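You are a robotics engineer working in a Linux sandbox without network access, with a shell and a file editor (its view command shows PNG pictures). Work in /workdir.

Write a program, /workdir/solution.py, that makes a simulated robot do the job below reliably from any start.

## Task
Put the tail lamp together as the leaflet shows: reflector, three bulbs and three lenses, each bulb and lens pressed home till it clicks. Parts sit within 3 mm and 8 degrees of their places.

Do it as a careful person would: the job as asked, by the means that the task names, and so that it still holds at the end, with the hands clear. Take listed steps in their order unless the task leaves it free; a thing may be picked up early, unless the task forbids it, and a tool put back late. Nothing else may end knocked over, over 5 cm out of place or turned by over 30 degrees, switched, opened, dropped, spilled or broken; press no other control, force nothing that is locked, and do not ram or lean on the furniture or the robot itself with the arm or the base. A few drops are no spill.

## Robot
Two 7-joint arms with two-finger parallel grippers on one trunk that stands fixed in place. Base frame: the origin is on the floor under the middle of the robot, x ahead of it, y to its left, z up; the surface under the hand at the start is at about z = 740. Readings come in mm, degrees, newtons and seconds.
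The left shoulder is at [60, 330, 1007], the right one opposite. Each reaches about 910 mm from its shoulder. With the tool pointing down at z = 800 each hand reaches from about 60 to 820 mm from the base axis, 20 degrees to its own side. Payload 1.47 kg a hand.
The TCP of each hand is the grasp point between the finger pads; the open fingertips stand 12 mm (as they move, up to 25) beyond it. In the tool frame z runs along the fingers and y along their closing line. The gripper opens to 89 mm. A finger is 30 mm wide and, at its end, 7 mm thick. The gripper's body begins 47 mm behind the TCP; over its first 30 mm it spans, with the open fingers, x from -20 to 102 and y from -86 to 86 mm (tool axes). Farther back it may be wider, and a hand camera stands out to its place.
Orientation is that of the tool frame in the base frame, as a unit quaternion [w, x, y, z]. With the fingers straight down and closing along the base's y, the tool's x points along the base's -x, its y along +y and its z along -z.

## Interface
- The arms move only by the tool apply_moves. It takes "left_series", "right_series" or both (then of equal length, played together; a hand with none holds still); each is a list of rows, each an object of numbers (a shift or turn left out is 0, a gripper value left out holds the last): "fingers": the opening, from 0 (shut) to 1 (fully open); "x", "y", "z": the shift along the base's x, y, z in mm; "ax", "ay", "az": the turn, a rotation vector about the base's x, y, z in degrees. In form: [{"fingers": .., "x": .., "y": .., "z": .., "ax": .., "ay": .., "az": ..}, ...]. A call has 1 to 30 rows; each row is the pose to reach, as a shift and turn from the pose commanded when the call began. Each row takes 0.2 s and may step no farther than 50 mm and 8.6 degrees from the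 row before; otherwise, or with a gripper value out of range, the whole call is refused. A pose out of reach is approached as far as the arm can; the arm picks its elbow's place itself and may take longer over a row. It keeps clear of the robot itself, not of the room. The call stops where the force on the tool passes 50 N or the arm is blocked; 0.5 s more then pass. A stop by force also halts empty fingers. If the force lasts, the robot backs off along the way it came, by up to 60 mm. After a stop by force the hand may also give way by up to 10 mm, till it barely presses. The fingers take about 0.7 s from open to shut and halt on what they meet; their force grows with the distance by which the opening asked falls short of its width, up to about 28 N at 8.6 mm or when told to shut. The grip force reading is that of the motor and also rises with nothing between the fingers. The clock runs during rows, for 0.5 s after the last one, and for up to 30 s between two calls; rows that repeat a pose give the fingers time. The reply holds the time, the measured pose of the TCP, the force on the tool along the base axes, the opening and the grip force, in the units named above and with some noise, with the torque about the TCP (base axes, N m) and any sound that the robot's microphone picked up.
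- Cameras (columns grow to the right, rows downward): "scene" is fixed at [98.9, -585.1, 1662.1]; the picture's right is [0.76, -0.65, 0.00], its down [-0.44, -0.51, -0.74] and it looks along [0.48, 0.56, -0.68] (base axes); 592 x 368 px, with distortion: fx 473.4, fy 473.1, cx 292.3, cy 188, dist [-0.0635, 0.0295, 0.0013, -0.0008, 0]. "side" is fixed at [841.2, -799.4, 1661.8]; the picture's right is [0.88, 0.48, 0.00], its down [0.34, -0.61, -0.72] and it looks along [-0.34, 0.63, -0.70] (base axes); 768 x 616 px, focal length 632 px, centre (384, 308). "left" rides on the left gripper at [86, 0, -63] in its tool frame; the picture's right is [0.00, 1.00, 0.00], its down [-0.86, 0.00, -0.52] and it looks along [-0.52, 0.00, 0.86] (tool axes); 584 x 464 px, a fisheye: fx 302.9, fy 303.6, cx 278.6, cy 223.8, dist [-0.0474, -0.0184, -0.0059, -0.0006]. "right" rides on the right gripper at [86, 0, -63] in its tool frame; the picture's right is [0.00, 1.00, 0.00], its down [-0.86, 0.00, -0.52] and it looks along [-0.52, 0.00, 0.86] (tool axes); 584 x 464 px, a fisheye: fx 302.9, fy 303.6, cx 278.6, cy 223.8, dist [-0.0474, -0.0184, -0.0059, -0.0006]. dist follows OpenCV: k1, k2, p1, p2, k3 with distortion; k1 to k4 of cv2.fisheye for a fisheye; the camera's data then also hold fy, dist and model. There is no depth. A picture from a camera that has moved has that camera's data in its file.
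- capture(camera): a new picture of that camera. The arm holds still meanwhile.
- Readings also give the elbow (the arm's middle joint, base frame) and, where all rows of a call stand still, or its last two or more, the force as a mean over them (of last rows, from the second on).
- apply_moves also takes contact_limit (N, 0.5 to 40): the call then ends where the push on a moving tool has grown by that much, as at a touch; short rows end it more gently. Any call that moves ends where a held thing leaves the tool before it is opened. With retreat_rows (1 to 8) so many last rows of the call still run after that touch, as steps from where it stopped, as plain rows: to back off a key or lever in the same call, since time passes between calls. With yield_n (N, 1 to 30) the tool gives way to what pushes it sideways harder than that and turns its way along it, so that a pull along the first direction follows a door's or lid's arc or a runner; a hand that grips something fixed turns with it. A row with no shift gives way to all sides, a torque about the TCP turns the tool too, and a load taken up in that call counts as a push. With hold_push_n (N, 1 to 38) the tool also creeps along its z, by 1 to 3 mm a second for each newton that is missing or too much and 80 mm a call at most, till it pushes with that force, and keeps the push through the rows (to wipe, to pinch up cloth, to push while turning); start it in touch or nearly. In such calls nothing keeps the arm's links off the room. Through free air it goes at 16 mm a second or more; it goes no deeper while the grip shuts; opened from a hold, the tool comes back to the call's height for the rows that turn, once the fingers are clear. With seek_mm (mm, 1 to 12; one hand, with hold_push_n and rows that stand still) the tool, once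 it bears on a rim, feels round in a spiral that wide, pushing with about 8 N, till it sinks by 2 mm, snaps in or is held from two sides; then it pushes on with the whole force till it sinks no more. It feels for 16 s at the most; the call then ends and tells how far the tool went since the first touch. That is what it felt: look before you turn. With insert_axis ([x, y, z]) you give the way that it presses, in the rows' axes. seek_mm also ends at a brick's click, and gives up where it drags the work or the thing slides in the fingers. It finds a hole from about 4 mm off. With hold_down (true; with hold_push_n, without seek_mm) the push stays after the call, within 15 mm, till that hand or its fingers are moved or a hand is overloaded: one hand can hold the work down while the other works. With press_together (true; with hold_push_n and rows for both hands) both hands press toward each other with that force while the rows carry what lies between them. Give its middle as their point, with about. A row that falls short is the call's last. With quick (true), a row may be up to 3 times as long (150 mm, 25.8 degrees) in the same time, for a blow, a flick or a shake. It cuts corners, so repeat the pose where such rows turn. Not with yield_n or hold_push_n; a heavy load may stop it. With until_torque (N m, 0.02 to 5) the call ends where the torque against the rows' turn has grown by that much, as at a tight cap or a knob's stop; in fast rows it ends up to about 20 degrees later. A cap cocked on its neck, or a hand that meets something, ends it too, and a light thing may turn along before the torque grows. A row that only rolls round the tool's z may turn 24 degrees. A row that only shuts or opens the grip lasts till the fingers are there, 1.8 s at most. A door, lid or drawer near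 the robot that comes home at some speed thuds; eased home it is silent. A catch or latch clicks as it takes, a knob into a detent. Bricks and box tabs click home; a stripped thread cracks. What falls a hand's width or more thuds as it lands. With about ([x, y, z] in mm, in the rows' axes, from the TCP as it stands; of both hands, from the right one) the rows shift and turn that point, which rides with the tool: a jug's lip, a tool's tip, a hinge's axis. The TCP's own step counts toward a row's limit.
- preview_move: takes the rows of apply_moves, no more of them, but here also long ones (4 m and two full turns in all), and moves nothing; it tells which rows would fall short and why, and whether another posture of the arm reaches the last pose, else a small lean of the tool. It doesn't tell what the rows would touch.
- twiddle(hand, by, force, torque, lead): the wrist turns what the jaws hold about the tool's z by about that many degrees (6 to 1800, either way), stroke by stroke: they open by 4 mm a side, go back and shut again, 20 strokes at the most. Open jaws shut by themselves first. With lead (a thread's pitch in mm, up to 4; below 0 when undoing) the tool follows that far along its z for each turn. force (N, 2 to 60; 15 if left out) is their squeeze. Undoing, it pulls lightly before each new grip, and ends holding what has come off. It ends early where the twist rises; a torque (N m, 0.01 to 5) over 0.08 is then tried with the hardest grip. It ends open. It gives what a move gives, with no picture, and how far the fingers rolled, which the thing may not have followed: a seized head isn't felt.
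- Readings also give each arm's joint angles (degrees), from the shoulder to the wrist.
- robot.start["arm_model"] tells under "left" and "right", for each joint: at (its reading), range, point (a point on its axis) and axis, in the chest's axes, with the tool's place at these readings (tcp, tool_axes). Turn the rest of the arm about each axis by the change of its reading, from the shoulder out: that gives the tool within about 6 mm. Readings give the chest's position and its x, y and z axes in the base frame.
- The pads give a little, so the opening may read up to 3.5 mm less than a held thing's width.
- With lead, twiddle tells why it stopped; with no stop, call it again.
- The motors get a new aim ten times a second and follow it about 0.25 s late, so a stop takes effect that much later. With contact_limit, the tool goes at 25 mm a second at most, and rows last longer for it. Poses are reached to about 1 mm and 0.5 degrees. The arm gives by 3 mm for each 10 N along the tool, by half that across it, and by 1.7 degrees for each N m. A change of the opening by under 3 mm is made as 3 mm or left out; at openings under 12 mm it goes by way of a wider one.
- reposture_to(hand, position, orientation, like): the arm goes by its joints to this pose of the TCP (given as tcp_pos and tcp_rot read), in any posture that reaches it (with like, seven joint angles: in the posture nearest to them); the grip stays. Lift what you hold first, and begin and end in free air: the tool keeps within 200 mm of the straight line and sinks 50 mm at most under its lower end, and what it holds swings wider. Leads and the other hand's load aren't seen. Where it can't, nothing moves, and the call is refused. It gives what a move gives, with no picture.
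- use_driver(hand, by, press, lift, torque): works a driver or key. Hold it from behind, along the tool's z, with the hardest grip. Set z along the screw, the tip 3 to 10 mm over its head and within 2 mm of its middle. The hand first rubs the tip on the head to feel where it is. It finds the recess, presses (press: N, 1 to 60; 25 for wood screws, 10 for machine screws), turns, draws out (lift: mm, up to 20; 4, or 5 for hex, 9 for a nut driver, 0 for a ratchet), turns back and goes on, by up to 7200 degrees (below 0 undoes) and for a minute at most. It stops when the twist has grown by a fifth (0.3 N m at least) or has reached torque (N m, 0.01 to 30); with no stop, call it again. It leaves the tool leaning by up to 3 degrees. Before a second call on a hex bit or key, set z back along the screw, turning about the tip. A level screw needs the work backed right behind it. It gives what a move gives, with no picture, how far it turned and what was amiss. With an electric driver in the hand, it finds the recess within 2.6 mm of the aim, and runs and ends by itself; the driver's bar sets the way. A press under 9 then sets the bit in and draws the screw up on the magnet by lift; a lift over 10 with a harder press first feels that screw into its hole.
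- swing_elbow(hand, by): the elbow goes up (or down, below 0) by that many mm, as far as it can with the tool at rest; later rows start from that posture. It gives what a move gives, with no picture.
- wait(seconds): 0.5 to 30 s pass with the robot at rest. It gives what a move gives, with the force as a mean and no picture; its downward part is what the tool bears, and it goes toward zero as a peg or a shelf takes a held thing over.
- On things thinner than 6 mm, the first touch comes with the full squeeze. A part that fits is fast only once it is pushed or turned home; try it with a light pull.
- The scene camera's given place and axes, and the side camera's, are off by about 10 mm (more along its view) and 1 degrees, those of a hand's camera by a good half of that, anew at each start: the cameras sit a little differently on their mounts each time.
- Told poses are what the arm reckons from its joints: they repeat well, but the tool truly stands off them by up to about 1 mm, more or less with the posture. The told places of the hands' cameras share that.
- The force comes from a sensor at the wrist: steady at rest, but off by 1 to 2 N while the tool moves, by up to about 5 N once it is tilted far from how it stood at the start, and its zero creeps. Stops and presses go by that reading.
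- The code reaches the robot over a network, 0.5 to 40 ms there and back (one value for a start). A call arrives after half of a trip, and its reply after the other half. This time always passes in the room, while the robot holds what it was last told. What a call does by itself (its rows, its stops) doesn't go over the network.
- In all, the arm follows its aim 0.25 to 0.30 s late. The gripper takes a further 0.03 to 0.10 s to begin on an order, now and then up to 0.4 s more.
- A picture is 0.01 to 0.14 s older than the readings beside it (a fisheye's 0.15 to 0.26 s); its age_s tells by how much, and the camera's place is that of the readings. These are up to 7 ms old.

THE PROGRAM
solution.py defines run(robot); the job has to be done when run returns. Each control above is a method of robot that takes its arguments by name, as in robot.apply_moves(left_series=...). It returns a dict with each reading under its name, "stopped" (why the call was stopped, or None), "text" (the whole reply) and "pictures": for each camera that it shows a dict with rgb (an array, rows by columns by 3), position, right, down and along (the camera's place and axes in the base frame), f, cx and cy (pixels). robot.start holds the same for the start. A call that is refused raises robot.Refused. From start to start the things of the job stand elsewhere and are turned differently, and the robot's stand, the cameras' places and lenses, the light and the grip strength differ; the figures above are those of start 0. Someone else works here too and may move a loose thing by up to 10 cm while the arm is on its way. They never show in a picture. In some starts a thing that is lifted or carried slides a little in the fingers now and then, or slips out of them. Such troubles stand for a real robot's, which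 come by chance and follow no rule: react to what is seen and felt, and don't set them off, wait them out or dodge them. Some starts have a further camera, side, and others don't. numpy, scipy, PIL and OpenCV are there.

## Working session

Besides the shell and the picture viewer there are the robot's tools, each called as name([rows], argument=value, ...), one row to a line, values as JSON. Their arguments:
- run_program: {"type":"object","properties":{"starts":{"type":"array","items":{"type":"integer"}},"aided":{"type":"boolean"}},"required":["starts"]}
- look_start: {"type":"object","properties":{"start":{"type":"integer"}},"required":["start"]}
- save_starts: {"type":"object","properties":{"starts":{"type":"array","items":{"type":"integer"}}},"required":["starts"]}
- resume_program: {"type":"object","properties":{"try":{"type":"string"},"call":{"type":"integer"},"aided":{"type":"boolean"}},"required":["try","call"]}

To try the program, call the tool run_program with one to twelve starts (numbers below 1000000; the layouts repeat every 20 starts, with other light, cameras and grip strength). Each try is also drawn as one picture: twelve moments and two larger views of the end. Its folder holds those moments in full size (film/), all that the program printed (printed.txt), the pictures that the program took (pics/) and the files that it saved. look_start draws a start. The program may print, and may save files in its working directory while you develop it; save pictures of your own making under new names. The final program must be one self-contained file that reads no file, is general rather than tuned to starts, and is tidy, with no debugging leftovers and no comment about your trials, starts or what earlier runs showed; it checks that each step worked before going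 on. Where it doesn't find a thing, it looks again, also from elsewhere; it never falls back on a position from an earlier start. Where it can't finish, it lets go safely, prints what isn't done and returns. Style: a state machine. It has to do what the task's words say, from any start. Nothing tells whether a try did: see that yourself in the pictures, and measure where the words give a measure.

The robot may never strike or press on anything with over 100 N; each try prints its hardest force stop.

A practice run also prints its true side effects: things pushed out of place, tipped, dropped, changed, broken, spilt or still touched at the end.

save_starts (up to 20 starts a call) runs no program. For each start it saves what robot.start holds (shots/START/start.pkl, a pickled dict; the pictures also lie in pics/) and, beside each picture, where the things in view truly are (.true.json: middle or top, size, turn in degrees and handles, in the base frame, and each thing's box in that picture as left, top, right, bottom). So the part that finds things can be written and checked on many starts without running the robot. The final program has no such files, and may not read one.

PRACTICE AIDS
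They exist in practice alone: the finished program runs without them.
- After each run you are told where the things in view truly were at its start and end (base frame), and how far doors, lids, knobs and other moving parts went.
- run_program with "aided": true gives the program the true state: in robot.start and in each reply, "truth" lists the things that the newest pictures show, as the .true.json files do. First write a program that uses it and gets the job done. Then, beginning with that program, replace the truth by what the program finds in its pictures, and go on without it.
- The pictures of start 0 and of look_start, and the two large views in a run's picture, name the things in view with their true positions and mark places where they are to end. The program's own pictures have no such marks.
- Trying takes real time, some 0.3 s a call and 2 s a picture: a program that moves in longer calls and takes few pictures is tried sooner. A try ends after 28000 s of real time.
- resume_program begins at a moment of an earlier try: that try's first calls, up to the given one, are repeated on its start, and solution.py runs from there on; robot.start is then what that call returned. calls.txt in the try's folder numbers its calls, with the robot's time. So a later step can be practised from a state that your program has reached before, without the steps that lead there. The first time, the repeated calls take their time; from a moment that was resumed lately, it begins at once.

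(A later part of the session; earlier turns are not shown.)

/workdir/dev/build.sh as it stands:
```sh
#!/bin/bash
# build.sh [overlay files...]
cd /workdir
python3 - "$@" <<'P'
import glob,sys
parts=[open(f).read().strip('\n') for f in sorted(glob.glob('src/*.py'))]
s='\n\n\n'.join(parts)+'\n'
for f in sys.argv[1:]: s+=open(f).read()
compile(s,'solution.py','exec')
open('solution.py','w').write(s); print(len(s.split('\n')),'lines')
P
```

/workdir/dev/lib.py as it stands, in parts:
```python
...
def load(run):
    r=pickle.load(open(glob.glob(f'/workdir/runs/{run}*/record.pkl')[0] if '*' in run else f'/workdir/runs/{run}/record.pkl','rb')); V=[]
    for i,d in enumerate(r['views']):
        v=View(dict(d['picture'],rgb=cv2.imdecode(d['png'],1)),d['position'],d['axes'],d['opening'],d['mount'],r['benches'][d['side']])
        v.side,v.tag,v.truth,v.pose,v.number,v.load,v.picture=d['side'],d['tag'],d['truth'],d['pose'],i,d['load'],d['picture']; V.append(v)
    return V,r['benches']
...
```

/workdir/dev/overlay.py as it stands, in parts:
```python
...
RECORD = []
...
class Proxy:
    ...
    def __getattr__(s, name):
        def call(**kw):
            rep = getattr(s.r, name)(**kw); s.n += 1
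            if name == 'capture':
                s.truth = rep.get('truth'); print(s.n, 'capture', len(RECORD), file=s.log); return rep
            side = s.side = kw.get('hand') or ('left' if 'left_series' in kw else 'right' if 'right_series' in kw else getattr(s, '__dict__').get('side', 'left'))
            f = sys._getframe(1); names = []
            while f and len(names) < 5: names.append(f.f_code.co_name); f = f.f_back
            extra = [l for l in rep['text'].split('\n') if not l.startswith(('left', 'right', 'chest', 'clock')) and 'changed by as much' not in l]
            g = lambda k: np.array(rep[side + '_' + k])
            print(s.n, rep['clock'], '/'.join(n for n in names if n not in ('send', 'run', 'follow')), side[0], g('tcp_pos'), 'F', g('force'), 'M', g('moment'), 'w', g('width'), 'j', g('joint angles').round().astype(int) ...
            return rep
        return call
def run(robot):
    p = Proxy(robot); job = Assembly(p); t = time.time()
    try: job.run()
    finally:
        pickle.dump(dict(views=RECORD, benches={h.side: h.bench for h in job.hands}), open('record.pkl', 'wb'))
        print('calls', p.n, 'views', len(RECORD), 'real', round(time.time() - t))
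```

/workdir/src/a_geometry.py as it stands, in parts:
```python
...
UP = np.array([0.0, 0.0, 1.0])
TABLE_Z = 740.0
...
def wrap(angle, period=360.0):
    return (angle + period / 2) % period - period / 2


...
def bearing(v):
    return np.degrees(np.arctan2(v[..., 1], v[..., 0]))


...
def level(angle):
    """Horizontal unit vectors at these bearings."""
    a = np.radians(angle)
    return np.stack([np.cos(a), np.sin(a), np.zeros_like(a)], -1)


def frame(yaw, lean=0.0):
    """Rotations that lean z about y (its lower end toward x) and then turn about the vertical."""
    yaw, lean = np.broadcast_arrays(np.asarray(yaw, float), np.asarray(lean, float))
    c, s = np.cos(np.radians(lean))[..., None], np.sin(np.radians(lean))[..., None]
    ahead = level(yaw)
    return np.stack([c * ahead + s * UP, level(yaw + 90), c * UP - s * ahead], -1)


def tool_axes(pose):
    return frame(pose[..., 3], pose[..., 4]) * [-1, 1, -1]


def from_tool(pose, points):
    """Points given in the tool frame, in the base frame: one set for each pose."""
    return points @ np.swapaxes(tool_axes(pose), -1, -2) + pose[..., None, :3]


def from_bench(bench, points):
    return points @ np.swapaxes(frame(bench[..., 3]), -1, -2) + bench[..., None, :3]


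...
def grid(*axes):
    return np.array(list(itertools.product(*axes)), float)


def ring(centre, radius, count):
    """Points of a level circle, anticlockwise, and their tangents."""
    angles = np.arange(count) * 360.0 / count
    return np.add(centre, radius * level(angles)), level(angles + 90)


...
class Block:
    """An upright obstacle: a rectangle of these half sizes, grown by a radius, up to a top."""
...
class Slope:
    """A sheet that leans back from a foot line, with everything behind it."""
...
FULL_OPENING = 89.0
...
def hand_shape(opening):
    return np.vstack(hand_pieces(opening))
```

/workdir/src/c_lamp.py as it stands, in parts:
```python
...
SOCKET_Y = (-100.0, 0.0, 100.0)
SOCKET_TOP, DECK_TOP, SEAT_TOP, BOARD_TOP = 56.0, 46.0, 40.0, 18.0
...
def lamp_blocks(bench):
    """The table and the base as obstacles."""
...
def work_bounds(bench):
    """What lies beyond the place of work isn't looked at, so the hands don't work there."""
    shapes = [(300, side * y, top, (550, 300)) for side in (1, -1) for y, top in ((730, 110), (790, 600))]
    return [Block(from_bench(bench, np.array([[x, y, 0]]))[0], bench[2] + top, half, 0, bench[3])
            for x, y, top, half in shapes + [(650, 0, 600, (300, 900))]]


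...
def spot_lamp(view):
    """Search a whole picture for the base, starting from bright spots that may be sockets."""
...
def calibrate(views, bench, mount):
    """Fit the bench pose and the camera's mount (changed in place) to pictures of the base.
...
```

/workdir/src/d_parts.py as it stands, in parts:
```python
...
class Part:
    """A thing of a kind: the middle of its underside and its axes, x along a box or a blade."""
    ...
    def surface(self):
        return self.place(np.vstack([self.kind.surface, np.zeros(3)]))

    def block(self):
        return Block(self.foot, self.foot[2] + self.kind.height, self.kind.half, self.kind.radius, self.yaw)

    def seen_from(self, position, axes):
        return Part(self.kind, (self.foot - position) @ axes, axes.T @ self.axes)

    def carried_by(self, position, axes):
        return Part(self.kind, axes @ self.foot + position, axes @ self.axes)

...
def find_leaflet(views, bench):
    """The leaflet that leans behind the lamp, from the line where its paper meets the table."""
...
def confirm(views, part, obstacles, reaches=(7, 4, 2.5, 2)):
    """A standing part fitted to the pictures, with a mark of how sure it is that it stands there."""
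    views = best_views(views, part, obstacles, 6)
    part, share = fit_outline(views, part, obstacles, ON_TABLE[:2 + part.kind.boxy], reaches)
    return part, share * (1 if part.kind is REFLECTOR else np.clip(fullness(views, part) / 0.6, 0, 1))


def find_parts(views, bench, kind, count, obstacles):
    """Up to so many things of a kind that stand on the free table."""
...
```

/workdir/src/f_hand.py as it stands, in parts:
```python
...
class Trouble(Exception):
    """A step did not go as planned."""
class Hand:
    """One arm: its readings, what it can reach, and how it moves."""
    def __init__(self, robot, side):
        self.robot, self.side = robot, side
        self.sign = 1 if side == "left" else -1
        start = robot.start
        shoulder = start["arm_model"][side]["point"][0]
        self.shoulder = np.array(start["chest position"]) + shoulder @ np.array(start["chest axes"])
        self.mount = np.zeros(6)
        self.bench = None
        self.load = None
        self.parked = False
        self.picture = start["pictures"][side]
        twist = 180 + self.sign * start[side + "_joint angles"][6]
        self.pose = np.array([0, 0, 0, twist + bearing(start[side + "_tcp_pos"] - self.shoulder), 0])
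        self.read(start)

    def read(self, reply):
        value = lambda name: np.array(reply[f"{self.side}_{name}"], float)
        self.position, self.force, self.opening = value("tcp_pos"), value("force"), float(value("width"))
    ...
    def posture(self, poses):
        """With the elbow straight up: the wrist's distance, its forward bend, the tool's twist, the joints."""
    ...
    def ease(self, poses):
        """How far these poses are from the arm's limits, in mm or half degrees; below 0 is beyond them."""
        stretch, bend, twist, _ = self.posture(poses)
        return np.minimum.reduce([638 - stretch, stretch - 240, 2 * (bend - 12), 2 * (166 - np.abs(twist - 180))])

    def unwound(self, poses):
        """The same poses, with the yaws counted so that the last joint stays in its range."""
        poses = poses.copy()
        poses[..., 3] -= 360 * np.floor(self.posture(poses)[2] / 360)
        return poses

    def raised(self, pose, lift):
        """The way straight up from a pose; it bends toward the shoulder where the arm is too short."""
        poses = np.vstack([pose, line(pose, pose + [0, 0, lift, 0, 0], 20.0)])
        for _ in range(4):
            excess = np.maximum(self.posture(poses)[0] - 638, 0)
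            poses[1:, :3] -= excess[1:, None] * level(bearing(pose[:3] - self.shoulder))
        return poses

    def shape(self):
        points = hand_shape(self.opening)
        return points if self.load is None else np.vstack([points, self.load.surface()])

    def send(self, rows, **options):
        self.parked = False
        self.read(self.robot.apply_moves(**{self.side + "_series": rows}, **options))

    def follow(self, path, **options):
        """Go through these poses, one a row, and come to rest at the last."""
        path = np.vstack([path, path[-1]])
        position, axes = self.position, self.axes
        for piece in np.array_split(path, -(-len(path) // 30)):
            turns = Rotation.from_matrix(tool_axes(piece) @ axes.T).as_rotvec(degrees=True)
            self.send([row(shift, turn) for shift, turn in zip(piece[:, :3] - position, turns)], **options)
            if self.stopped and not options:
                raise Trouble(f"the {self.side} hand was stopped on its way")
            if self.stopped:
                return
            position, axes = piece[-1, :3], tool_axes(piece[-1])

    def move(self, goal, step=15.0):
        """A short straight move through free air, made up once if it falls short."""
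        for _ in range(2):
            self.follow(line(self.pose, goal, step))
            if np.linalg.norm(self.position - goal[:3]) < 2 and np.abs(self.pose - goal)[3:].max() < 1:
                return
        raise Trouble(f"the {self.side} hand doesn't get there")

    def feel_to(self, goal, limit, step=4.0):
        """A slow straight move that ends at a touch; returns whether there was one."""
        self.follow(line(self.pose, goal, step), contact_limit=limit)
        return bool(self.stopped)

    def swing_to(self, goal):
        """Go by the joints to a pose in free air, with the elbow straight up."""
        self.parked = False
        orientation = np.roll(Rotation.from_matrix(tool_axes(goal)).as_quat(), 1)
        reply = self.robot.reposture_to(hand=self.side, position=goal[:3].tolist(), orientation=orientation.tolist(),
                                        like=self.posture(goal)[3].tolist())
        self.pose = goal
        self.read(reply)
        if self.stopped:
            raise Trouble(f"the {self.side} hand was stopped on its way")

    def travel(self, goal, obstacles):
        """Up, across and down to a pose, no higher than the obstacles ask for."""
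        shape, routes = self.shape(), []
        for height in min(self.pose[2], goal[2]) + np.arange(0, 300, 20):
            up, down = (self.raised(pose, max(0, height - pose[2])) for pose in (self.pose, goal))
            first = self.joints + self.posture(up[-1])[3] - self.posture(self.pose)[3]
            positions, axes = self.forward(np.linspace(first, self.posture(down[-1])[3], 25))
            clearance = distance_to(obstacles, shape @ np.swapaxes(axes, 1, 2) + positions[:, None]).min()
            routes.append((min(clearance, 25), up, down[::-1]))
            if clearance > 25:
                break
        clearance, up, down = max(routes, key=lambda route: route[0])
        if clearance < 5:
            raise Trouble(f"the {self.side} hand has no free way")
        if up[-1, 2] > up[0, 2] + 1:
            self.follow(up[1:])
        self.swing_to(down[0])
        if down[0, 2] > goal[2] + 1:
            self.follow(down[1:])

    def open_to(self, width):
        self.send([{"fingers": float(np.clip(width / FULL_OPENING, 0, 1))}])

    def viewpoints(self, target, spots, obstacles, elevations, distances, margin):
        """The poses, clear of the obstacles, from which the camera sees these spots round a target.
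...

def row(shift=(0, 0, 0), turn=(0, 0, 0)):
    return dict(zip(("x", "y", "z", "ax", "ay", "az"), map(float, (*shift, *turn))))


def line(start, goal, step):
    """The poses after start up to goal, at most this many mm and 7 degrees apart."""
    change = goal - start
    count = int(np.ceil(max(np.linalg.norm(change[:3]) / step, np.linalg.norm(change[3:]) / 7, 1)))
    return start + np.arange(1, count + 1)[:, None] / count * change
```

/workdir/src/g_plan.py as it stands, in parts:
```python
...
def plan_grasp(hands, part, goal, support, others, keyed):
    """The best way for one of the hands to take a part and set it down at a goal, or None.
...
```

```bash
cd /workdir && python3 - <<'E'
import re
p='src/f_hand.py'; s=open(p).read()
s=s.replace('''        self.read(start)

    def read''','''        self.read(start)
        self.aim, self.aim_axes = self.pose, self.axes

    def read''')
old=s[s.index('    def shape(self):'):s.index('    def swing_to')]
new='''    def shape(self):
        points = hand_shape(self.opening)
        return points if self.load is None else np.vstack([points, self.load.surface()])

    def held(self):
        return self.load.carried_by(self.position, self.axes)

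    def pose_for(self, goal):
        """The pose that stands the held part at a goal, turned the nearer way round."""
        upright = self.load.axes[:, 2]
        pose = np.r_[0, 0, 0, self.aim[3], np.degrees(np.arctan2(-upright[0], -upright[2]))]
        if self.load.kind.keyed:
            pose[3] += wrap(goal.yaw - self.load.carried_by(0, tool_axes(pose)).yaw, 180)
        pose[:3] = goal.foot - tool_axes(pose) @ self.load.foot
        return pose

    def take_in(self, reply, aim, may_touch=False):
        """Note the reply to a move and the pose from which the next rows will count."""
        self.parked = False
        self.pose = aim
        self.read(reply)
        self.aim, self.aim_axes = (self.pose, self.axes) if self.stopped else (aim, tool_axes(aim))
        if self.load is not None and self.opening < 0.6 * self.load.kind.width:
            name, self.load = self.load.kind.name, None
            raise Trouble(f"the {name} slipped out of the fingers")
        if self.stopped and not may_touch:
            raise Trouble(f"the {self.side} hand was stopped on its way")

    def follow(self, path, **options):
        """Go through these poses, one a row, and come to rest at the last."""
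        path = np.vstack([path, path[-1]])
        for piece in np.array_split(path, -(-len(path) // 30)):
            turns = Rotation.from_matrix(tool_axes(piece) @ self.aim_axes.T).as_rotvec(degrees=True)
            rows = [dict(zip(("x", "y", "z", "ax", "ay", "az"), row))
                    for row in np.c_[piece[:, :3] - self.aim[:3], turns].tolist()]
            self.take_in(self.robot.apply_moves(**{self.side + "_series": rows}, **options), piece[-1], bool(options))
            if self.stopped:
                return

    def move(self, goal, step=15.0):
        self.follow(line(self.aim, goal, step))

    def settle(self, goal):
        """Make up for the play in the joints."""
        for _ in range(2):
            miss = goal - self.pose
            if np.linalg.norm(miss[:3]) > 8:
                raise Trouble(f"the {self.side} hand doesn't get there")
            if np.linalg.norm(miss[:2]) > 0.3 or abs(miss[2]) > 1:
                self.move(self.aim + miss * [1, 1, 1, 0, 0])

    def sink(self, depth, limit, step):
        """Go straight down, slowly, till the hand touches something; returns whether it did."""
        self.follow(line(self.aim, self.aim - [0, 0, depth, 0, 0], step), contact_limit=limit)
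        return bool(self.stopped)

    def nudge(self, shift, twist=0.0):
        """A small step of the aim, also in touch; the twist is about the upright through the held part."""
        arm = self.position - self.held().foot if twist else np.zeros(3)
        self.follow(np.tile(self.aim + [*(shift + frame(twist) @ arm - arm), twist, 0], (2, 1)))

    def relax(self):
        """Stop pushing: aim at where the hand is."""
        self.move(self.pose, 8.0)

'''
s=s.replace(old,new)
old=s[s.index('    def swing_to'):s.index('    def travel')]
new='''    def swing_to(self, goal):
        """Go by the joints to a pose in free air, with the elbow straight up."""
        orientation = np.roll(Rotation.from_matrix(tool_axes(goal)).as_quat(), 1)
        self.take_in(self.robot.reposture_to(hand=self.side, position=goal[:3].tolist(), orientation=orientation.tolist(),
                                             like=self.posture(goal)[3].tolist()), goal)

'''
s=s.replace(old,new)
s=s.replace('''        self.send([{"fingers": float(np.clip(width / FULL_OPENING, 0, 1))}])
''','''        rows = [{"fingers": float(np.clip(width / FULL_OPENING, 0, 1))}]
        self.read(self.robot.apply_moves(**{self.side + "_series": rows}))
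''')
old=s[s.index('def row('):s.index('def line(')]
s=s.replace(old,'')
open(p,'w').write(s)
E
cat > src/h_job.py <<'E'
# ---------------------------------------------------------------- the job

STEPS = ((REFLECTOR, 0), (STOP_BULB, 0), (INDICATOR_BULB, 100), (INDICATOR_BULB, -100),
         (TAIL_LENS, 0), (INDICATOR_LENS, 100), (INDICATOR_LENS, -100))
IN_GUIDE = 4.5


class Assembly:
    """The state machine: each state is a method that returns the next state."""

    def __init__(self, robot):
        self.robot = robot
        self.hands = [Hand(robot, side) for side in ("left", "right")]
        self.workers = []
        self.hand = self.bench = self.fixtures = None
        self.steps = list(STEPS)
        self.parts, self.fitted, self.views = [], [], []
        self.step = self.part = self.goal = self.grasp = None
        self.troubles = 0

    def run(self):
        state = self.find_lamp
        while state:
            try:
                state = state()
            except (Trouble, self.robot.Refused) as trouble:
                print(f"{state.__name__}: {trouble}")
                self.troubles += 1
                state = self.recover if self.troubles < 3 else None

    # ---- what is known

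    def support(self):
        return lamp_blocks(self.bench) + [part.block() for part in self.fitted]

    def surroundings(self, without=None):
        if self.fixtures is None:
            sheet = Slope(from_bench(self.bench, np.array([[120, 0, 0]]))[0], self.bench[3], 600)
            return [sheet, Block(self.bench[:3], self.bench[2] + SOCKET_TOP - 1, (600, 600))]
        return self.fixtures + [part.block() for part in self.parts if part is not without]

    def obstacles(self, without=None):
        return self.support() + self.surroundings(without)

    def home(self, step, bench):
        kind, y = step
        return Part(kind, from_bench(bench, np.array([[0, y, kind.home]]))[0], frame(bench[3] + 90))

    def plan(self, part, step, keyed):
        others = self.surroundings(part) + work_bounds(self.bench)
        return plan_grasp(self.workers, part, self.home(step, self.bench), self.support(), others, keyed)

    def gap(self):
        """How far the held part still is above its goal."""
        return self.hand.held().foot[2] - self.goal.foot[2]

    # ---- moves that several states share

    def park(self, hand):
        """Draw a hand back above the table, out of the other's way."""
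        if hand.parked:
            return
        away = bearing(self.bench[:3] - hand.shoulder) + (12 if hand.sign > 0 else -35)
        twist = 35 if hand.posture(hand.pose)[2] < 180 else 325
        goal = np.r_[(hand.shoulder + 390 * level(away))[:2], self.bench[2] + 210, away + twist, 0]
        hand.travel(goal, self.obstacles())
        hand.parked = True

    def use(self, hand):
        for other in self.workers:
            if other is not hand:
                self.park(other)
        self.hand = hand

    def nearest_hand(self, point):
        return min(self.workers, key=lambda hand: np.linalg.norm(point - hand.shoulder))

    def look_like(self, target, spots, wish, margin=30):
        """A picture from as near as may be to a wished bearing, elevation, distance, yaw and pitch."""
        hand, obstacles = self.hand, self.obstacles()
        poses, sights = hand.viewpoints(target, spots, obstacles + work_bounds(self.bench),
                                        (45, 55, 65, 75, 85), (wish[2], wish[2] + 40), margin)
        if not len(poses):
            raise Trouble("there is no place to look from")
        off = np.c_[sights, poses[:, 4]] - wish
        off[:, 0] = wrap(off[:, 0] - bearing(target - hand.shoulder))
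        hand.travel(poses[np.argmin(off ** 2 @ [0.3, 1, 0.2, 0.3, 1])], obstacles)
        return hand.view()

    def look_round(self, target, spots, wishes):
        order = 1 if self.hand.posture(self.hand.pose)[2] < 180 else -1
        return [self.look_like(target, spots, wish) for wish in wishes[::order]]

    def lean(self, force, zero):
        """Push down step by step, giving way sideways, up to a force or a click; returns whether it clicked."""
        hand = self.hand
        inward = -level(bearing(hand.position - hand.shoulder))
        for _ in range(20):
            felt = hand.force - zero
            if felt[2] > force - 1:
                break
            depth = np.clip(0.7 * (force - felt[2]), 1, 2.5)
            hand.nudge(0.25 * felt * [1, 1, 0] + depth * (0.2 * inward * (felt[2] > 1) - UP))
            if "snap" in hand.heard:
                return True
        return False

    # ---- the states

    def find_lamp(self):
        """Tilt the hand cameras toward the table till one of them shows the lamp's base."""
        wrists = [np.r_[hand.position[:2], min(hand.position[2], TABLE_Z + 240), hand.pose[3]] for hand in self.hands]
        for turn, pitch in ((0, 15), (50, 15), (-50, 15), (0, 30), (180, -10)):
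            for hand, (*place, yaw) in zip(self.hands, wrists):
                place = place + 247 * np.sin(np.radians(pitch)) * level(yaw + turn)
                goals = hand.unwound(np.array([[*place, yaw + turn + more, pitch] for more in (0, 15, -15, 30, -30)]))
                hand.swing_to(goals[np.argmax(hand.ease(goals) > 0)])
                self.bench, likeness = spot_lamp(hand.view())
                if likeness > 0.7:
                    distance = lambda hand: np.linalg.norm(self.bench[:2] - hand.shoulder[:2])
                    self.workers = sorted((hand for hand in self.hands if distance(hand) < 860), key=distance)[::-1]
                    return self.calibrate_hands
        return None

    def calibrate_hands(self):
        """Each hand looks at the base from all round, to learn where the base is and how its camera sits."""
        wishes = [(24, 55, 250, 0, 20), (60, 55, 220, 24, 0), (130, 75, 220, -24, -10), (180, 85, 220, 0, -30),
                  (230, 75, 220, 24, -10), (300, 55, 220, -24, 0)]
        for hand in self.workers:
            self.use(hand)
            sockets = from_bench(self.bench, grid([0], SOCKET_Y, [SOCKET_TOP]))
            views = self.look_round(sockets[1], sockets, wishes)
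            hand.bench, share = calibrate(views, self.bench, hand.mount)
            self.bench = hand.bench
            for view in views:
                view.bench = self.bench
            self.views += views
        return self.survey

    def survey(self):
        """Look over the table on both sides of the lamp and find what stands there."""
        for y in (250, -250) if self.views else (250, 0, -250):
            target = from_bench(self.bench, np.array([[-10, y, 0]]))[0]
            self.use(self.nearest_hand(target))
            self.views += self.look_round(target, target + grid([-70, 70], [-70, 70], [SOCKET_TOP + 40 * (y == 0)]),
                                          [(280, 65, 260, 0, 0), (180, 85, 280, 0, -20), (40, 65, 260, 0, 10)])
        views, self.views, self.parts = self.views, [], []
        self.fixtures = find_leaflet(views, self.bench)
        for kind in (TAIL_LENS, INDICATOR_LENS, HOLDER, REFLECTOR, STOP_BULB, INDICATOR_BULB):
            count = sum(step[0] is kind for step in self.steps) + (kind is HOLDER)
            if count:
                self.parts += find_parts(views, self.bench, kind, count, self.obstacles())
        return self.choose

    def choose(self):
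        """Pick the next part, and for one of a pair the place that leaves the other within reach too."""
        if not self.steps:
            return self.finish
        kind = self.steps[0][0]
        parts = [part for part in self.parts if part.kind is kind]
        steps = [step for step in self.steps if step[0] is kind]
        if not parts:
            raise Trouble(f"the {kind.name} isn't found")
        merit = lambda grasp: grasp.merit if grasp else -100
        pairings = [[(merit(self.plan(part, step, kind.boxy)), part, step) for part, step in zip(parts, order)]
                    for order in itertools.permutations(steps)]
        pairing = max(pairings, key=lambda pairs: sum(pair[0] for pair in pairs))
        _, self.part, self.step = max(pairing, key=lambda pair: pair[0])
        return self.inspect if kind.blade else self.approach

    def inspect(self):
        """Look under a bulb's glass from several sides, to see how its blade is turned."""
        part = self.part
        hand = self.nearest_hand(part.foot)
        self.use(hand)
        target = part.foot + 4 * UP
        spots = ring(target, part.kind.blade / 2, 4)[0]
        poses, sights = hand.viewpoints(target, spots, self.obstacles(part) + work_bounds(self.bench),
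                                        (14, 20, 27, 34), (110, 140, 175, 220), 10)
        costs = sights[:, 1] / 10 + sights[:, 2] / 50 + np.abs(sights[:, 3]) / 100 + np.abs(poses[:, 4]) / 100
        costs[part.block().distance(from_tool(poses, hand_shape(FULL_OPENING))).min(1) < 15] = np.inf
        chosen = []
        while len(chosen) < 4 and np.isfinite(costs).any():
            chosen.append(costs.argmin())
            apart = sights[:, 0] - sights[chosen[-1], 0]
            costs += 3 * np.exp(-(wrap(apart, 180) / 30) ** 2)
            costs[np.abs(wrap(apart)) < 20] = np.inf
        views = []
        for pose in sorted(poses[chosen], key=lambda pose: abs(pose[3] - hand.pose[3])):
            hand.travel(pose, self.obstacles())
            views.append(hand.view())
        part.axes = frame(blade_yaw(self, views, part))
        return self.approach

    def approach(self):
        """Come above the part and see that it still stands there."""
        part = self.part
        self.grasp = self.plan(part, self.step, part.kind.keyed)
        if self.grasp is None:
            raise Trouble(f"no hand can bring the {part.kind.name} to its place")
        hand = self.grasp.hand
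        self.use(hand)
        self.goal = self.home(self.step, hand.bench)
        hand.travel(hand.raised(self.grasp.pick, 70)[-1], self.obstacles())
        return self.reach if self.sight_part() else self.survey

    def sight_part(self):
        """Fit the part to a new picture and let the grasp follow; returns whether it is there."""
        part, pick = self.part, self.grasp.pick
        guess = Part(part.kind, np.r_[part.foot[:2], self.hand.bench[2]], part.axes)
        seen, mark = confirm([self.hand.view()], guess, self.obstacles(part))
        NOTE('sight', part.kind.name, seen.foot - part.foot, wrap(seen.yaw - part.yaw), mark)
        if mark < 0.8 * part.kind.sure:
            return False
        pick[:4] = *(seen.foot + seen.axes @ part.axes.T @ (pick[:3] - part.foot)), pick[3] + wrap(seen.yaw - part.yaw)
        part.foot, part.axes = seen.foot, seen.axes
        return True

    def reach(self):
        """Lower the open fingers round the part and centre them on it."""
        hand, pick = self.hand, self.grasp.pick
        hand.open_to(self.part.kind.width + FINGER_ROOM)
        hand.move(pick + [0, 0, HOVER, 0, 0])
        if hand.sink(HOVER, 3, 4):
            raise Trouble(f"the fingers met something at the {self.part.kind.name}")
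        if not self.sight_part():
            return self.survey
        hand.settle(pick)
        return self.grip

    def grip(self):
        hand, part = self.hand, self.part
        hand.open_to(0)
        if abs(hand.opening - part.kind.width) > 3:
            raise Trouble(f"the fingers didn't close on the {part.kind.name}")
        yaw = part.yaw + wrap(hand.pose[3] - part.yaw, 180) * part.kind.boxy
        hand.load = Part(part.kind, part.foot, frame(yaw)).seen_from(hand.position, hand.axes)
        hand.load.foot[1] = 0
        self.parts.remove(part)
        hand.view()
        return self.carry

    def carry(self):
        """Bring the part above its place, clear of whatever it has to pass over."""
        hand, goal = self.hand, self.goal
        top = max(block.top for block in self.support() if block.distance(goal.foot - 40 * UP) < 0)
        rise = top + 8 - goal.foot[2]
        hand.travel(hand.raised(self.grasp.place, rise)[-1], self.obstacles())
        hand.move(hand.raised(hand.pose_for(goal), rise)[-1])
        hand.view()
        return self.seat

    def seat(self):
        """Lower the part into its guide; where it catches, feel round for the way in."""
        hand, goal, kind = self.hand, self.goal, self.part.kind
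        place = hand.pose_for(goal)
        above = kind.entry - kind.home + 3
        for x, y in ((0, 0), (1.5, 0), (-1.5, 0), (0, 1.5), (0, -1.5), (3, 0), (-3, 0), (0, 3), (0, -3)):
            start = place + [*(frame(self.bench[3]) @ [x, y, above]), 0, 0]
            if hand.position[2] > start[2] + 8:
                hand.move(place + [0, 0, hand.position[2] - place[2], 0, 0])
                hand.sink(hand.position[2] - start[2], 3, 4)
            else:
                hand.move(start)
            if not hand.stopped:
                hand.settle(start)
                self.zero = hand.force
                hand.sink(above + 2, 2.5, 1.5)
            NOTE('touch', (x, y), self.gap(), hand.held().foot - goal.foot)
            if self.gap() < IN_GUIDE:
                return self.press
            self.lean(4, self.zero)
            NOTE('leaned', self.gap())
            for twist in [1.5] * 4 + [-1.5] * 8 if kind.keyed else []:
                if self.gap() < IN_GUIDE:
                    break
                hand.nudge(np.zeros(3), twist)
                NOTE('twist', twist, self.gap())
            if self.gap() < IN_GUIDE:
                return self.press
            hand.move(hand.pose + [0, 0, 4, 0, 0])
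        raise Trouble(f"the {kind.name} doesn't go in")

    def press(self):
        """Push the part home till it clicks; the reflector only has to lie on its seat."""
        hand, kind = self.hand, self.part.kind
        clicked = self.lean(kind.push or 4, self.zero)
        NOTE('pressed', kind.name, clicked, hand.force - self.zero, self.gap(), hand.held().foot - self.goal.foot)
        hand.relax()
        if kind.push and not clicked:
            raise Trouble(f"the {kind.name} didn't click")
        return self.release

    def release(self):
        hand = self.hand
        hand.load = None
        hand.open_to(self.part.kind.width + FINGER_ROOM)
        hand.follow(hand.raised(hand.aim, 70)[1:])
        hand.open_to(FULL_OPENING)
        self.fitted.append(self.goal)
        self.steps.remove(self.step)
        return self.check

    def check(self):
        seen, mark = confirm([self.hand.view()], self.goal, lamp_blocks(self.bench)[:2])
        NOTE('check', seen.foot - self.goal.foot, mark)
        return self.choose

    def recover(self):
        hand = self.hand
        if hand.load is not None:
            return None
        hand.follow(hand.raised(hand.pose, 40)[1:])
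        hand.open_to(FULL_OPENING)
        return self.survey

    def finish(self):
        for hand in self.workers:
            self.park(hand)
        return None


def run(robot):
    Assembly(robot).run()
E
python3 - <<'E'
p='/workdir/dev/overlay.py'; s=open(p).read()
s=s.replace("def run(robot):",'''def NOTE(*a):
    print('   #', *[np.round(x, 2) if isinstance(x, (float, np.ndarray)) else x for x in a], file=PROXY.log, flush=True)
def blade_yaw(job, views, part):
    T = [t for v in RECORD for t in v['truth'] or [] if 'bulb' in t['name'] and np.linalg.norm(part.foot[:2] - t['centre'][:2]) < 6]
    return T[-1]['yaw']
def run(robot):
    global PROXY''').replace("p = Proxy(robot);","PROXY = p = Proxy(robot);")
s=s.replace("if n not in ('send', 'run', 'follow')","if n not in ('send', 'run', 'follow', '_rec_view', '<module>')")
open(p,'w').write(s)
E
dev/build.sh dev/overlay.py
```

```text
1306 lines
```

run_program(starts=[0,1,2,4], aided=true)

```text
start 0: the program ran to its end; ended at 549 s after 434 calls; force stops 0; side effects: none; picture: runs/012_start0/film.png
truly, at the start (base frame, mm): reflector bowl middle [594.0, 38.0, 748.0], turned -175.0 degrees; stop lamp bulb middle [656.0, -214.0, 758.0], turned 91.0 degrees; tail lamp lens middle [686.0, 278.0, 765.0], turned 72.0 degrees; indicator bulb middle [548.0, 71.0, 755.0], turned 94.0 degrees; indicator bulb middle [701.0, -158.0, 755.0], turned 4.0 degrees; indicator lens middle [771.0, -104.0, 765.0], turned 17.0 degrees; indicator lens middle [780.0, -236.0, 765.0], turned 130.0 degrees; bulb holder middle [585.0, -120.0, 748.0], turned -90.0 degrees
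truly, at the end (base frame, mm): reflector bowl middle [689.0, 50.0, 794.0], turned -176.0 degrees; stop lamp bulb middle [690.0, 50.0, 806.0], turned 90.0 degrees; tail lamp lens middle [690.0, 50.0, 805.0], turned 90.0 degrees; indicator bulb middle [690.0, 150.0, 803.0], turned 90.0 degrees; indicator bulb middle [690.0, -50.0, 803.0], turned 90.0 degrees; indicator lens middle [690.0, 150.0, 805.0], turned 9.0 degrees; indicator lens middle [690.0, -50.0, 805.0], turned 131.0 degrees; bulb holder middle [585.0, -120.0, 748.0], turned -90.0 degrees; bright drive sprocket middle [720.0, -515.0, 757.0], turned -90.0 degrees; sprocket board middle [720.0, -515.0, 747.0], turned -90.0 degrees
calls 434 views 66 real 545

start 1: the program ran to its end; ended at 553 s after 444 calls; force stops 0; side effects: tl red is still touched; picture: runs/012_start1/film.png
truly, at the start (base frame, mm): reflector bowl middle [587.0, 57.0, 748.0], turned -99.0 degrees; stop lamp bulb middle [675.0, -155.0, 758.0], turned 92.0 degrees; tail lamp lens middle [611.0, 248.0, 765.0], turned 153.0 degrees; indicator bulb middle [769.0, 42.0, 755.0], turned -30.0 degrees; indicator bulb middle [745.0, -148.0, 755.0], turned 140.0 degrees; indicator lens middle [686.0, -218.0, 765.0], turned -108.0 degrees; indicator lens middle [567.0, 141.0, 765.0], turned -65.0 degrees; bright drive sprocket middle [720.0, -515.0, 757.0], turned -90.0 degrees; distance tube middle [660.0, -855.0, 762.0], turned -90.0 degrees; sprocket board middle [720.0, -515.0, 747.0], turned -90.0 degrees
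truly, at the end (base frame, mm): reflector bowl middle [690.0, 50.0, 794.0], turned -91.0 degrees; stop lamp bulb middle [690.0, 50.0, 806.0], turned 89.0 degrees; tail lamp lens middle [690.0, 47.0, 814.0], turned 85.0 degrees; indicator bulb middle [690.0, 150.0, 803.0], turned -89.0 degrees; indicator bulb middle [690.0, -50.0, 803.0], turned 89.0 degrees; indicator lens middle [686.0, -218.0, 765.0], turned -108.0 degrees; indicator lens middle [567.0, 141.0, 765.0], turned -65.0 degrees; bulb holder middle [585.0, -120.0, 748.0], turned -90.0 degrees; lamp leaflet middle [958.0, -12.0, 873.0], turned -108.0 degrees; bright drive sprocket middle [720.0, -515.0, 757.0], turned -90.0 degrees; sprocket board middle [720.0, -515.0, 747.0], turned -90.0 degrees
seat: the tail lens doesn't go in
calls 444 views 55 real 556

start 2: the program ran to its end; ended at 605 s after 510 calls; force stops 0; side effects: none; picture: runs/012_start2/film.png
truly, at the start (base frame, mm): reflector bowl middle [711.0, 257.0, 748.0], turned 87.0 degrees; stop lamp bulb middle [773.0, -60.0, 758.0], turned 178.0 degrees; tail lamp lens middle [636.0, 359.0, 765.0], turned -69.0 degrees; indicator bulb middle [640.0, -138.0, 755.0], turned -159.0 degrees; indicator bulb middle [538.0, -145.0, 755.0], turned -156.0 degrees; indicator lens middle [752.0, -177.0, 765.0], turned -48.0 degrees; indicator lens middle [568.0, 133.0, 765.0], turned -126.0 degrees; bright drive sprocket middle [720.0, -515.0, 757.0], turned -90.0 degrees; sprocket board middle [720.0, -515.0, 747.0], turned -90.0 degrees
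truly, at the end (base frame, mm): reflector bowl middle [689.0, 50.0, 794.0], turned 90.0 degrees; stop lamp bulb middle [690.0, 50.0, 806.0], turned -90.0 degrees; tail lamp lens middle [690.0, 50.0, 805.0], turned -91.0 degrees; indicator bulb middle [690.0, -50.0, 803.0], turned -89.0 degrees; indicator bulb middle [690.0, 150.0, 803.0], turned -90.0 degrees; indicator lens middle [690.0, -50.0, 805.0], turned -48.0 degrees; indicator lens middle [690.0, 150.0, 805.0], turned -126.0 degrees; bulb holder middle [585.0, -120.0, 748.0], turned -90.0 degrees; bright drive sprocket middle [720.0, -515.0, 757.0], turned -90.0 degrees; sprocket board middle [720.0, -515.0, 747.0], turned -90.0 degrees
calls 510 views 66 real 604

start 4: the program did not end by itself; ended at 31338 s after 18108 calls; force stops 0; side effects: none; picture: runs/012_start4/film.png
truly, at the start (base frame, mm): reflector bowl middle [734.0, 260.0, 748.0], turned 88.0 degrees; stop lamp bulb middle [611.0, -21.0, 758.0], turned -151.0 degrees; tail lamp lens middle [585.0, 141.0, 765.0], turned -106.0 degrees; indicator bulb middle [541.0, 28.0, 755.0], turned 117.0 degrees; indicator bulb middle [533.0, -100.0, 755.0], turned 177.0 degrees; indicator lens middle [693.0, -208.0, 765.0], turned 126.0 degrees; indicator lens middle [662.0, -312.0, 765.0], turned 144.0 degrees; bulb holder middle [585.0, -170.0, 748.0], turned -90.0 degrees
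truly, at the end (base frame, mm): reflector bowl middle [690.0, -1.0, 794.0], turned 88.0 degrees; stop lamp bulb middle [611.0, -21.0, 758.0], turned -151.0 degrees; tail lamp lens middle [585.0, 141.0, 765.0], turned -106.0 degrees; indicator bulb middle [541.0, 28.0, 755.0], turned 117.0 degrees; indicator bulb middle [533.0, -100.0, 755.0], turned 177.0 degrees; indicator lens middle [693.0, -208.0, 765.0], turned 126.0 degrees; indicator lens middle [662.0, -312.0, 765.0], turned 144.0 degrees; bulb holder middle [585.0, -170.0, 748.0], turned -90.0 degrees; flange nut middle [865.0, -485.0, 746.0], turned -90.0 degrees; bright drive sprocket middle [720.0, -565.0, 757.0], turned -90.0 degrees; sprocket board middle [720.0, -565.0, 747.0], turned -90.0 degrees; flange nut middle [865.0, -543.0, 746.0], turned -90.0 degrees; lamp leaflet middle [971.0, -8.0, 873.0], turned -94.0 degrees; flange nut middle [865.0, -601.0, 746.0], turned -90.0 degrees
```

```bash
cd /workdir; du -sh runs/012_*; grep -n '#' runs/012_start4/log.txt | head -30; sed -n 100,150p runs/012_start4/log.txt | cut -c1-150
```

```text
47M	runs/012_start0
41M	runs/012_start1
48M	runs/012_start2
1.6G	runs/012_start4
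66:   # sight reflector [ 0.63 -0.41 -1.28] 0.0 0.75
72:   # sight reflector [-1.2   1.47  0.  ] 0.0 0.02
106:   # sight reflector [ 0.52 -0.46 -1.28] 0.0 0.73
112:   # sight reflector [ 0.09 -0.67  0.  ] 0.0 0.56
128:   # touch (0, 0) 0.0 [-0.11 -0.62  0.  ]
130:   # pressed reflector False [-1.2  0.7  3.4] -0.1 [ 0.16 -0.67 -0.1 ]
137:   # check [ 0.17 -0.78  0.  ] 0.97
162:   # sight stop bulb [-1.27 -0.88 -1.28] 0.0 0.75
168:   # sight stop bulb [1.77 1.45 0.  ] 0.0 0.0
222:   # sight stop bulb [-0.84 -0.61 -1.28] 0.0 0.73
228:   # sight stop bulb [1.62 1.41 0.  ] 0.0 0.0
282:   # sight stop bulb [ 0.29  0.43 -1.28] 0.0 0.7
288:   # sight stop bulb [0.61 0.41 0.  ] 0.0 0.0
342:   # sight stop bulb [ 0.24  0.82 -1.28] 0.0 0.83
348:   # sight stop bulb [0.57 0.17 0.  ] 0.0 0.0
402:   # sight stop bulb [ 0.33  0.61 -1.28] 0.0 0.77
408:   # sight stop bulb [0.55 0.1  0.  ] 0.0 0.0
462:   # sight stop bulb [ 0.38  0.19 -1.28] 0.0 0.75
468:   # sight stop bulb [0.32 0.16 0.  ] 0.0 0.0
522:   # sight stop bulb [ 0.36  0.8  -1.28] 0.0 0.75
528:   # sight stop bulb [0.38 0.18 0.  ] 0.0 0.0
582:   # sight stop bulb [-1.11 -0.56 -1.28] 0.0 0.75
588:   # sight stop bulb [1.9  1.15 0.  ] 0.0 0.0
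642:   # sight stop bulb [-1.19 -0.8  -1.28] 0.0 0.73
648:   # sight stop bulb [1.78 1.45 0.  ] 0.0 0.0
702:   # sight stop bulb [ 0.33  0.63 -1.28] 0.0 0.73
708:   # sight stop bulb [0.63 0.23 0.  ] 0.0 0.0
762:   # sight stop bulb [ 0.03  0.37 -1.28] 0.0 0.75
768:   # sight stop bulb [0.59 0.03 0.  ] 0.0 0.0
822:   # sight stop bulb [ 0.34  0.56 -1.28] 0.0 0.75
98 160.2 view/look_like/look_round/survey r [ 669.6 -260.2  929.9] F [0.3 0.2 0.1] M [-0.03  0.04  0.  ] w 88.7 j [  7  24  -3  93  10  56 131] 
99 capture 29
100 167.7 swing_to/travel/park/use/approach r [ 447.2 -379.6  951. ] F [0.3 0.3 0. ] M [-0.04  0.04 -0.01] w 88.7 j [ -8 -14   0 135   0  59 145] 
101 169.4 swing_to/travel/approach l [680.3 279.  841.7] F [ 0.1 -0.5  0.1] M [0.06 0.   0.  ] w 56.0 j [   5   31    1   98   -8   42 -146] 
102 170.4 view/sight_part/approach l [679.9 278.9 841.5] F [-0.1 -0.3 -0.2] M [ 0.05 -0.03  0.  ] w 56.0 j [   5   31    1   98   -8   42 -146] 
103 capture 30
   # sight reflector [ 0.52 -0.46 -1.28] 0.0 0.73
104 171.2 open_to/reach l [680.  278.9 841.6] F [ 0.1  0.1 -0.2] M [0.   0.01 0.  ] w 56.0 j [   5   31    1   98   -8   42 -146] 
105 172.6 move/reach l [680.7 278.2 800.2] F [ 0.2 -0.1  0.1] M [0.01 0.02 0.  ] w 56.0 j [   5   35    1   99   -9   37 -145] 
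106 174.9 sink/reach l [680.8 278.1 770.2] F [ 0.3 -0.1  0.2] M [ 0.02  0.04 -0.01] w 56.0 j [   5   38    1   99   -9   34 -145] 
107 176.0 view/sight_part/reach l [680.8 278.1 770.4] F [ 0.  -0.1  0.2] M [ 0.01  0.   -0.01] w 56.0 j [   5   38    1   99   -9   34 -145] 
108 capture 31
   # sight reflector [ 0.09 -0.67  0.  ] 0.0 0.56
109 177.0 move/settle/reach l [679.9 277.6 770.2] F [-0.1  0.   0.1] M [ 0.   -0.02  0.  ] w 56.0 j [   5   38    1  100   -9   34 -144] 
110 178.0 move/settle/reach l [681.  278.3 770.2] F [ 0.  -0.2  0. ] M [ 0.04 -0.01  0.  ] w 56.0 j [   5   38    1   99   -9   34 -145] 
111 179.7 open_to/grip l [681.4 277.6 770.5] F [-0.1 -0.2 -0.1] M [ 0.03 -0.02  0.  ] w 44.1 j [   5   38    1   99   -9   34 -144] 
112 180.7 view/grip l [681.4 277.6 770.5] F [0.  0.  0.1] M [0.02 0.   0.  ] w 44.1 j [   5   38    1   99   -9   34 -144] 
113 capture 32
114 182.6 travel/carry l [680.8 277.3 870.5] F [ 0.  -0.1 -0.5] M [0.03 0.   0.  ] w 44.1 j [   4   29    3   97   -8   46 -146] 
115 184.1 swing_to/travel/carry l [688.9  -0.3 870.9] F [ 0.1  0.4 -0.3] M [-0.06  0.01 -0.03] w 44.1 j [  29   51    1   59  -10   64 -124] 
116 185.3 travel/carry l [688.4  -0.2 835.8] F [ 0.  -0.1 -0.2] M [ 0.02 -0.01  0.  ] w 44.1 j [  29   53    1   62  -10   60 -123] 
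117 186.2 move/carry l [690.   -0.2 835.2] F [-0.2 -0.2 -0.3] M [ 0.04 -0.04  0.  ] w 44.1 j [  29   53    1   61  -10   60 -123] 
118 187.3 view/carry l [690.   -0.2 835.2] F [-0.3 -0.2 -0.3] M [ 0.04 -0.05  0.  ] w 44.1 j [  29   53    1   61  -10   60 -123] 
119 capture 33
120 188.3 move/seat l [690.2  -0.5 830. ] F [ 0.  -0.2 -0.5] M [0.04 0.   0.  ] w 44.1 j [  29   53    1   61  -10   60 -123] 
121 189.2 move/settle/seat l [689.6   0.4 829. ] F [ 0.   0.1 -0.3] M [-0.01  0.   -0.01] w 44.1 j [  29   53    1   62  -10   59 -123] 
122 190.2 move/settle/seat l [689.3  -1.3 829. ] F [ 0.   0.2 -0.3] M [-0.03 -0.01 -0.01] w 44.1 j [  29   53    1   62  -10   59 -123] 
123 193.1 sink/seat l [689.7  -1.  816.5] F [0.1 0.3 0.5] M [-0.03 -0.03 -0.01] w 44.1 j [  29   54    1   62  -10   58 -123] 
   # touch (0, 0) 0.0 [-0.11 -0.62  0.  ]
124 194.2 nudge/lean/press l [689.9  -1.  816.4] F [-1.2  0.9  3.1] M [-0.04 -0.01 -0.01] w 44.1 j [  29   54    1   62  -10   58 -123] 
   # pressed reflector False [-1.2  0.7  3.4] -0.1 [ 0.16 -0.67 -0.1 ]
125 195.2 move/relax/press l [689.9  -1.1 816.5] F [0.  0.4 0.6] M [-0.04 -0.03 -0.01] w 44.1 j [  29   54    1   62  -10   58 -123] 
126 196.2 open_to/release l [689.8  -1.  816.4] F [-0.3  0.2  0.2] M [-0.02 -0.04 -0.01] w 56.0 j [  29   54    1   62  -10   58 -123] 
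127 197.7 release l [690.   -0.8 886.2] F [-0.3  0.3 -0.1] M [-0.03 -0.05 -0.01] w 56.0 j [  29   51    2   57  -10   67 -124] 
128 198.9 open_to/release l [690.   -0.8 886.2] F [-0.3  0.1 -0.1] M [-0.01 -0.05 -0.01] w 88.7 j [  29   51    2   57  -10   67 -124] 
129 199.9 view/check l [690.   -0.8 886.2] F [-0.3  0.2 -0.4] M [-0.02 -0.05 -0.01] w 88.7 j [  29   51    2   57  -10   67 -124] 
130 capture 34
   # check [ 0.17 -0.78  0.  ] 0.97
131 202.7 swing_to/travel/park/use/inspect l [435.1 224.9 951.1] F [-0.1  0.1  0. ] M [-0.02 -0.01  0.  ] w 88.7 j [  17  -14   -2  134    0   60 -144
132 206.9 swing_to/travel/inspect r [546.8 -77.2 814.1] F [0.5 0.3 0.1] M [-0.05  0.04  0.04] w 88.7 j [ 15  26   0 115  58  48  56] 
133 207.9 travel/inspect r [546.6 -76.7 793.9] F [0.2 0.3 0.6] M [-0.09  0.    0.  ] w 88.7 j [ 15  29   1 114  59  47  54] 
134 208.9 view/inspect r [546.5 -76.7 794.1] F [0.1 0.2 0.4] M [-0.07 -0.02 -0.01] w 88.7 j [ 15  29   1 114  59  47  54] 
135 capture 35
136 210.5 travel/inspect r [546.  -76.4 866. ] F [0.3 0.2 0.2] M [-0.05  0.01  0.01] w 88.7 j [ 16  20   0 115  54  52  62] 
137 213.8 swing_to/travel/inspect r [591.6   0.8 866.3] F [0.2 0.  0. ] M [0.   0.03 0.  ] w 88.7 j [ 44  38   2  86 -46  66 -64] 
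138 214.5 travel/inspect r [590.8   0.3 860.8] F [0.3 0.  0. ] M [ 0.01  0.04 -0.01] w 88.7 j [ 44  38   1  86 -46  66 -64] 
139 215.6 view/inspect r [590.7   0.3 860.7] F [0.3 0.  0.3] M [ 0.02  0.05 -0.01] w 88.7 j [ 44  38   1  86 -46  66 -64] 
140 capture 36
141 217.7 swing_to/travel/inspect r [610.3 -21.  838.3] F [0.2 0.  0.1] M [0.   0.04 0.  ] w 88.7 j [ 37  31   0 104 -61  41 -72] 
142 219.1 travel/inspect r [610.6 -20.6 778.5] F [0.2 0.1 0.1] M [-0.02  0.04 -0.01] w 88.7 j [ 38  39  -2 102 -66  37 -65] 
143 220.1 view/inspect r [610.6 -20.6 778.7] F [0.3 0.1 0.3] M [-0.01  0.07 -0.02] w 88.7 j [ 38  39  -2 102 -66  37 -65] 
```

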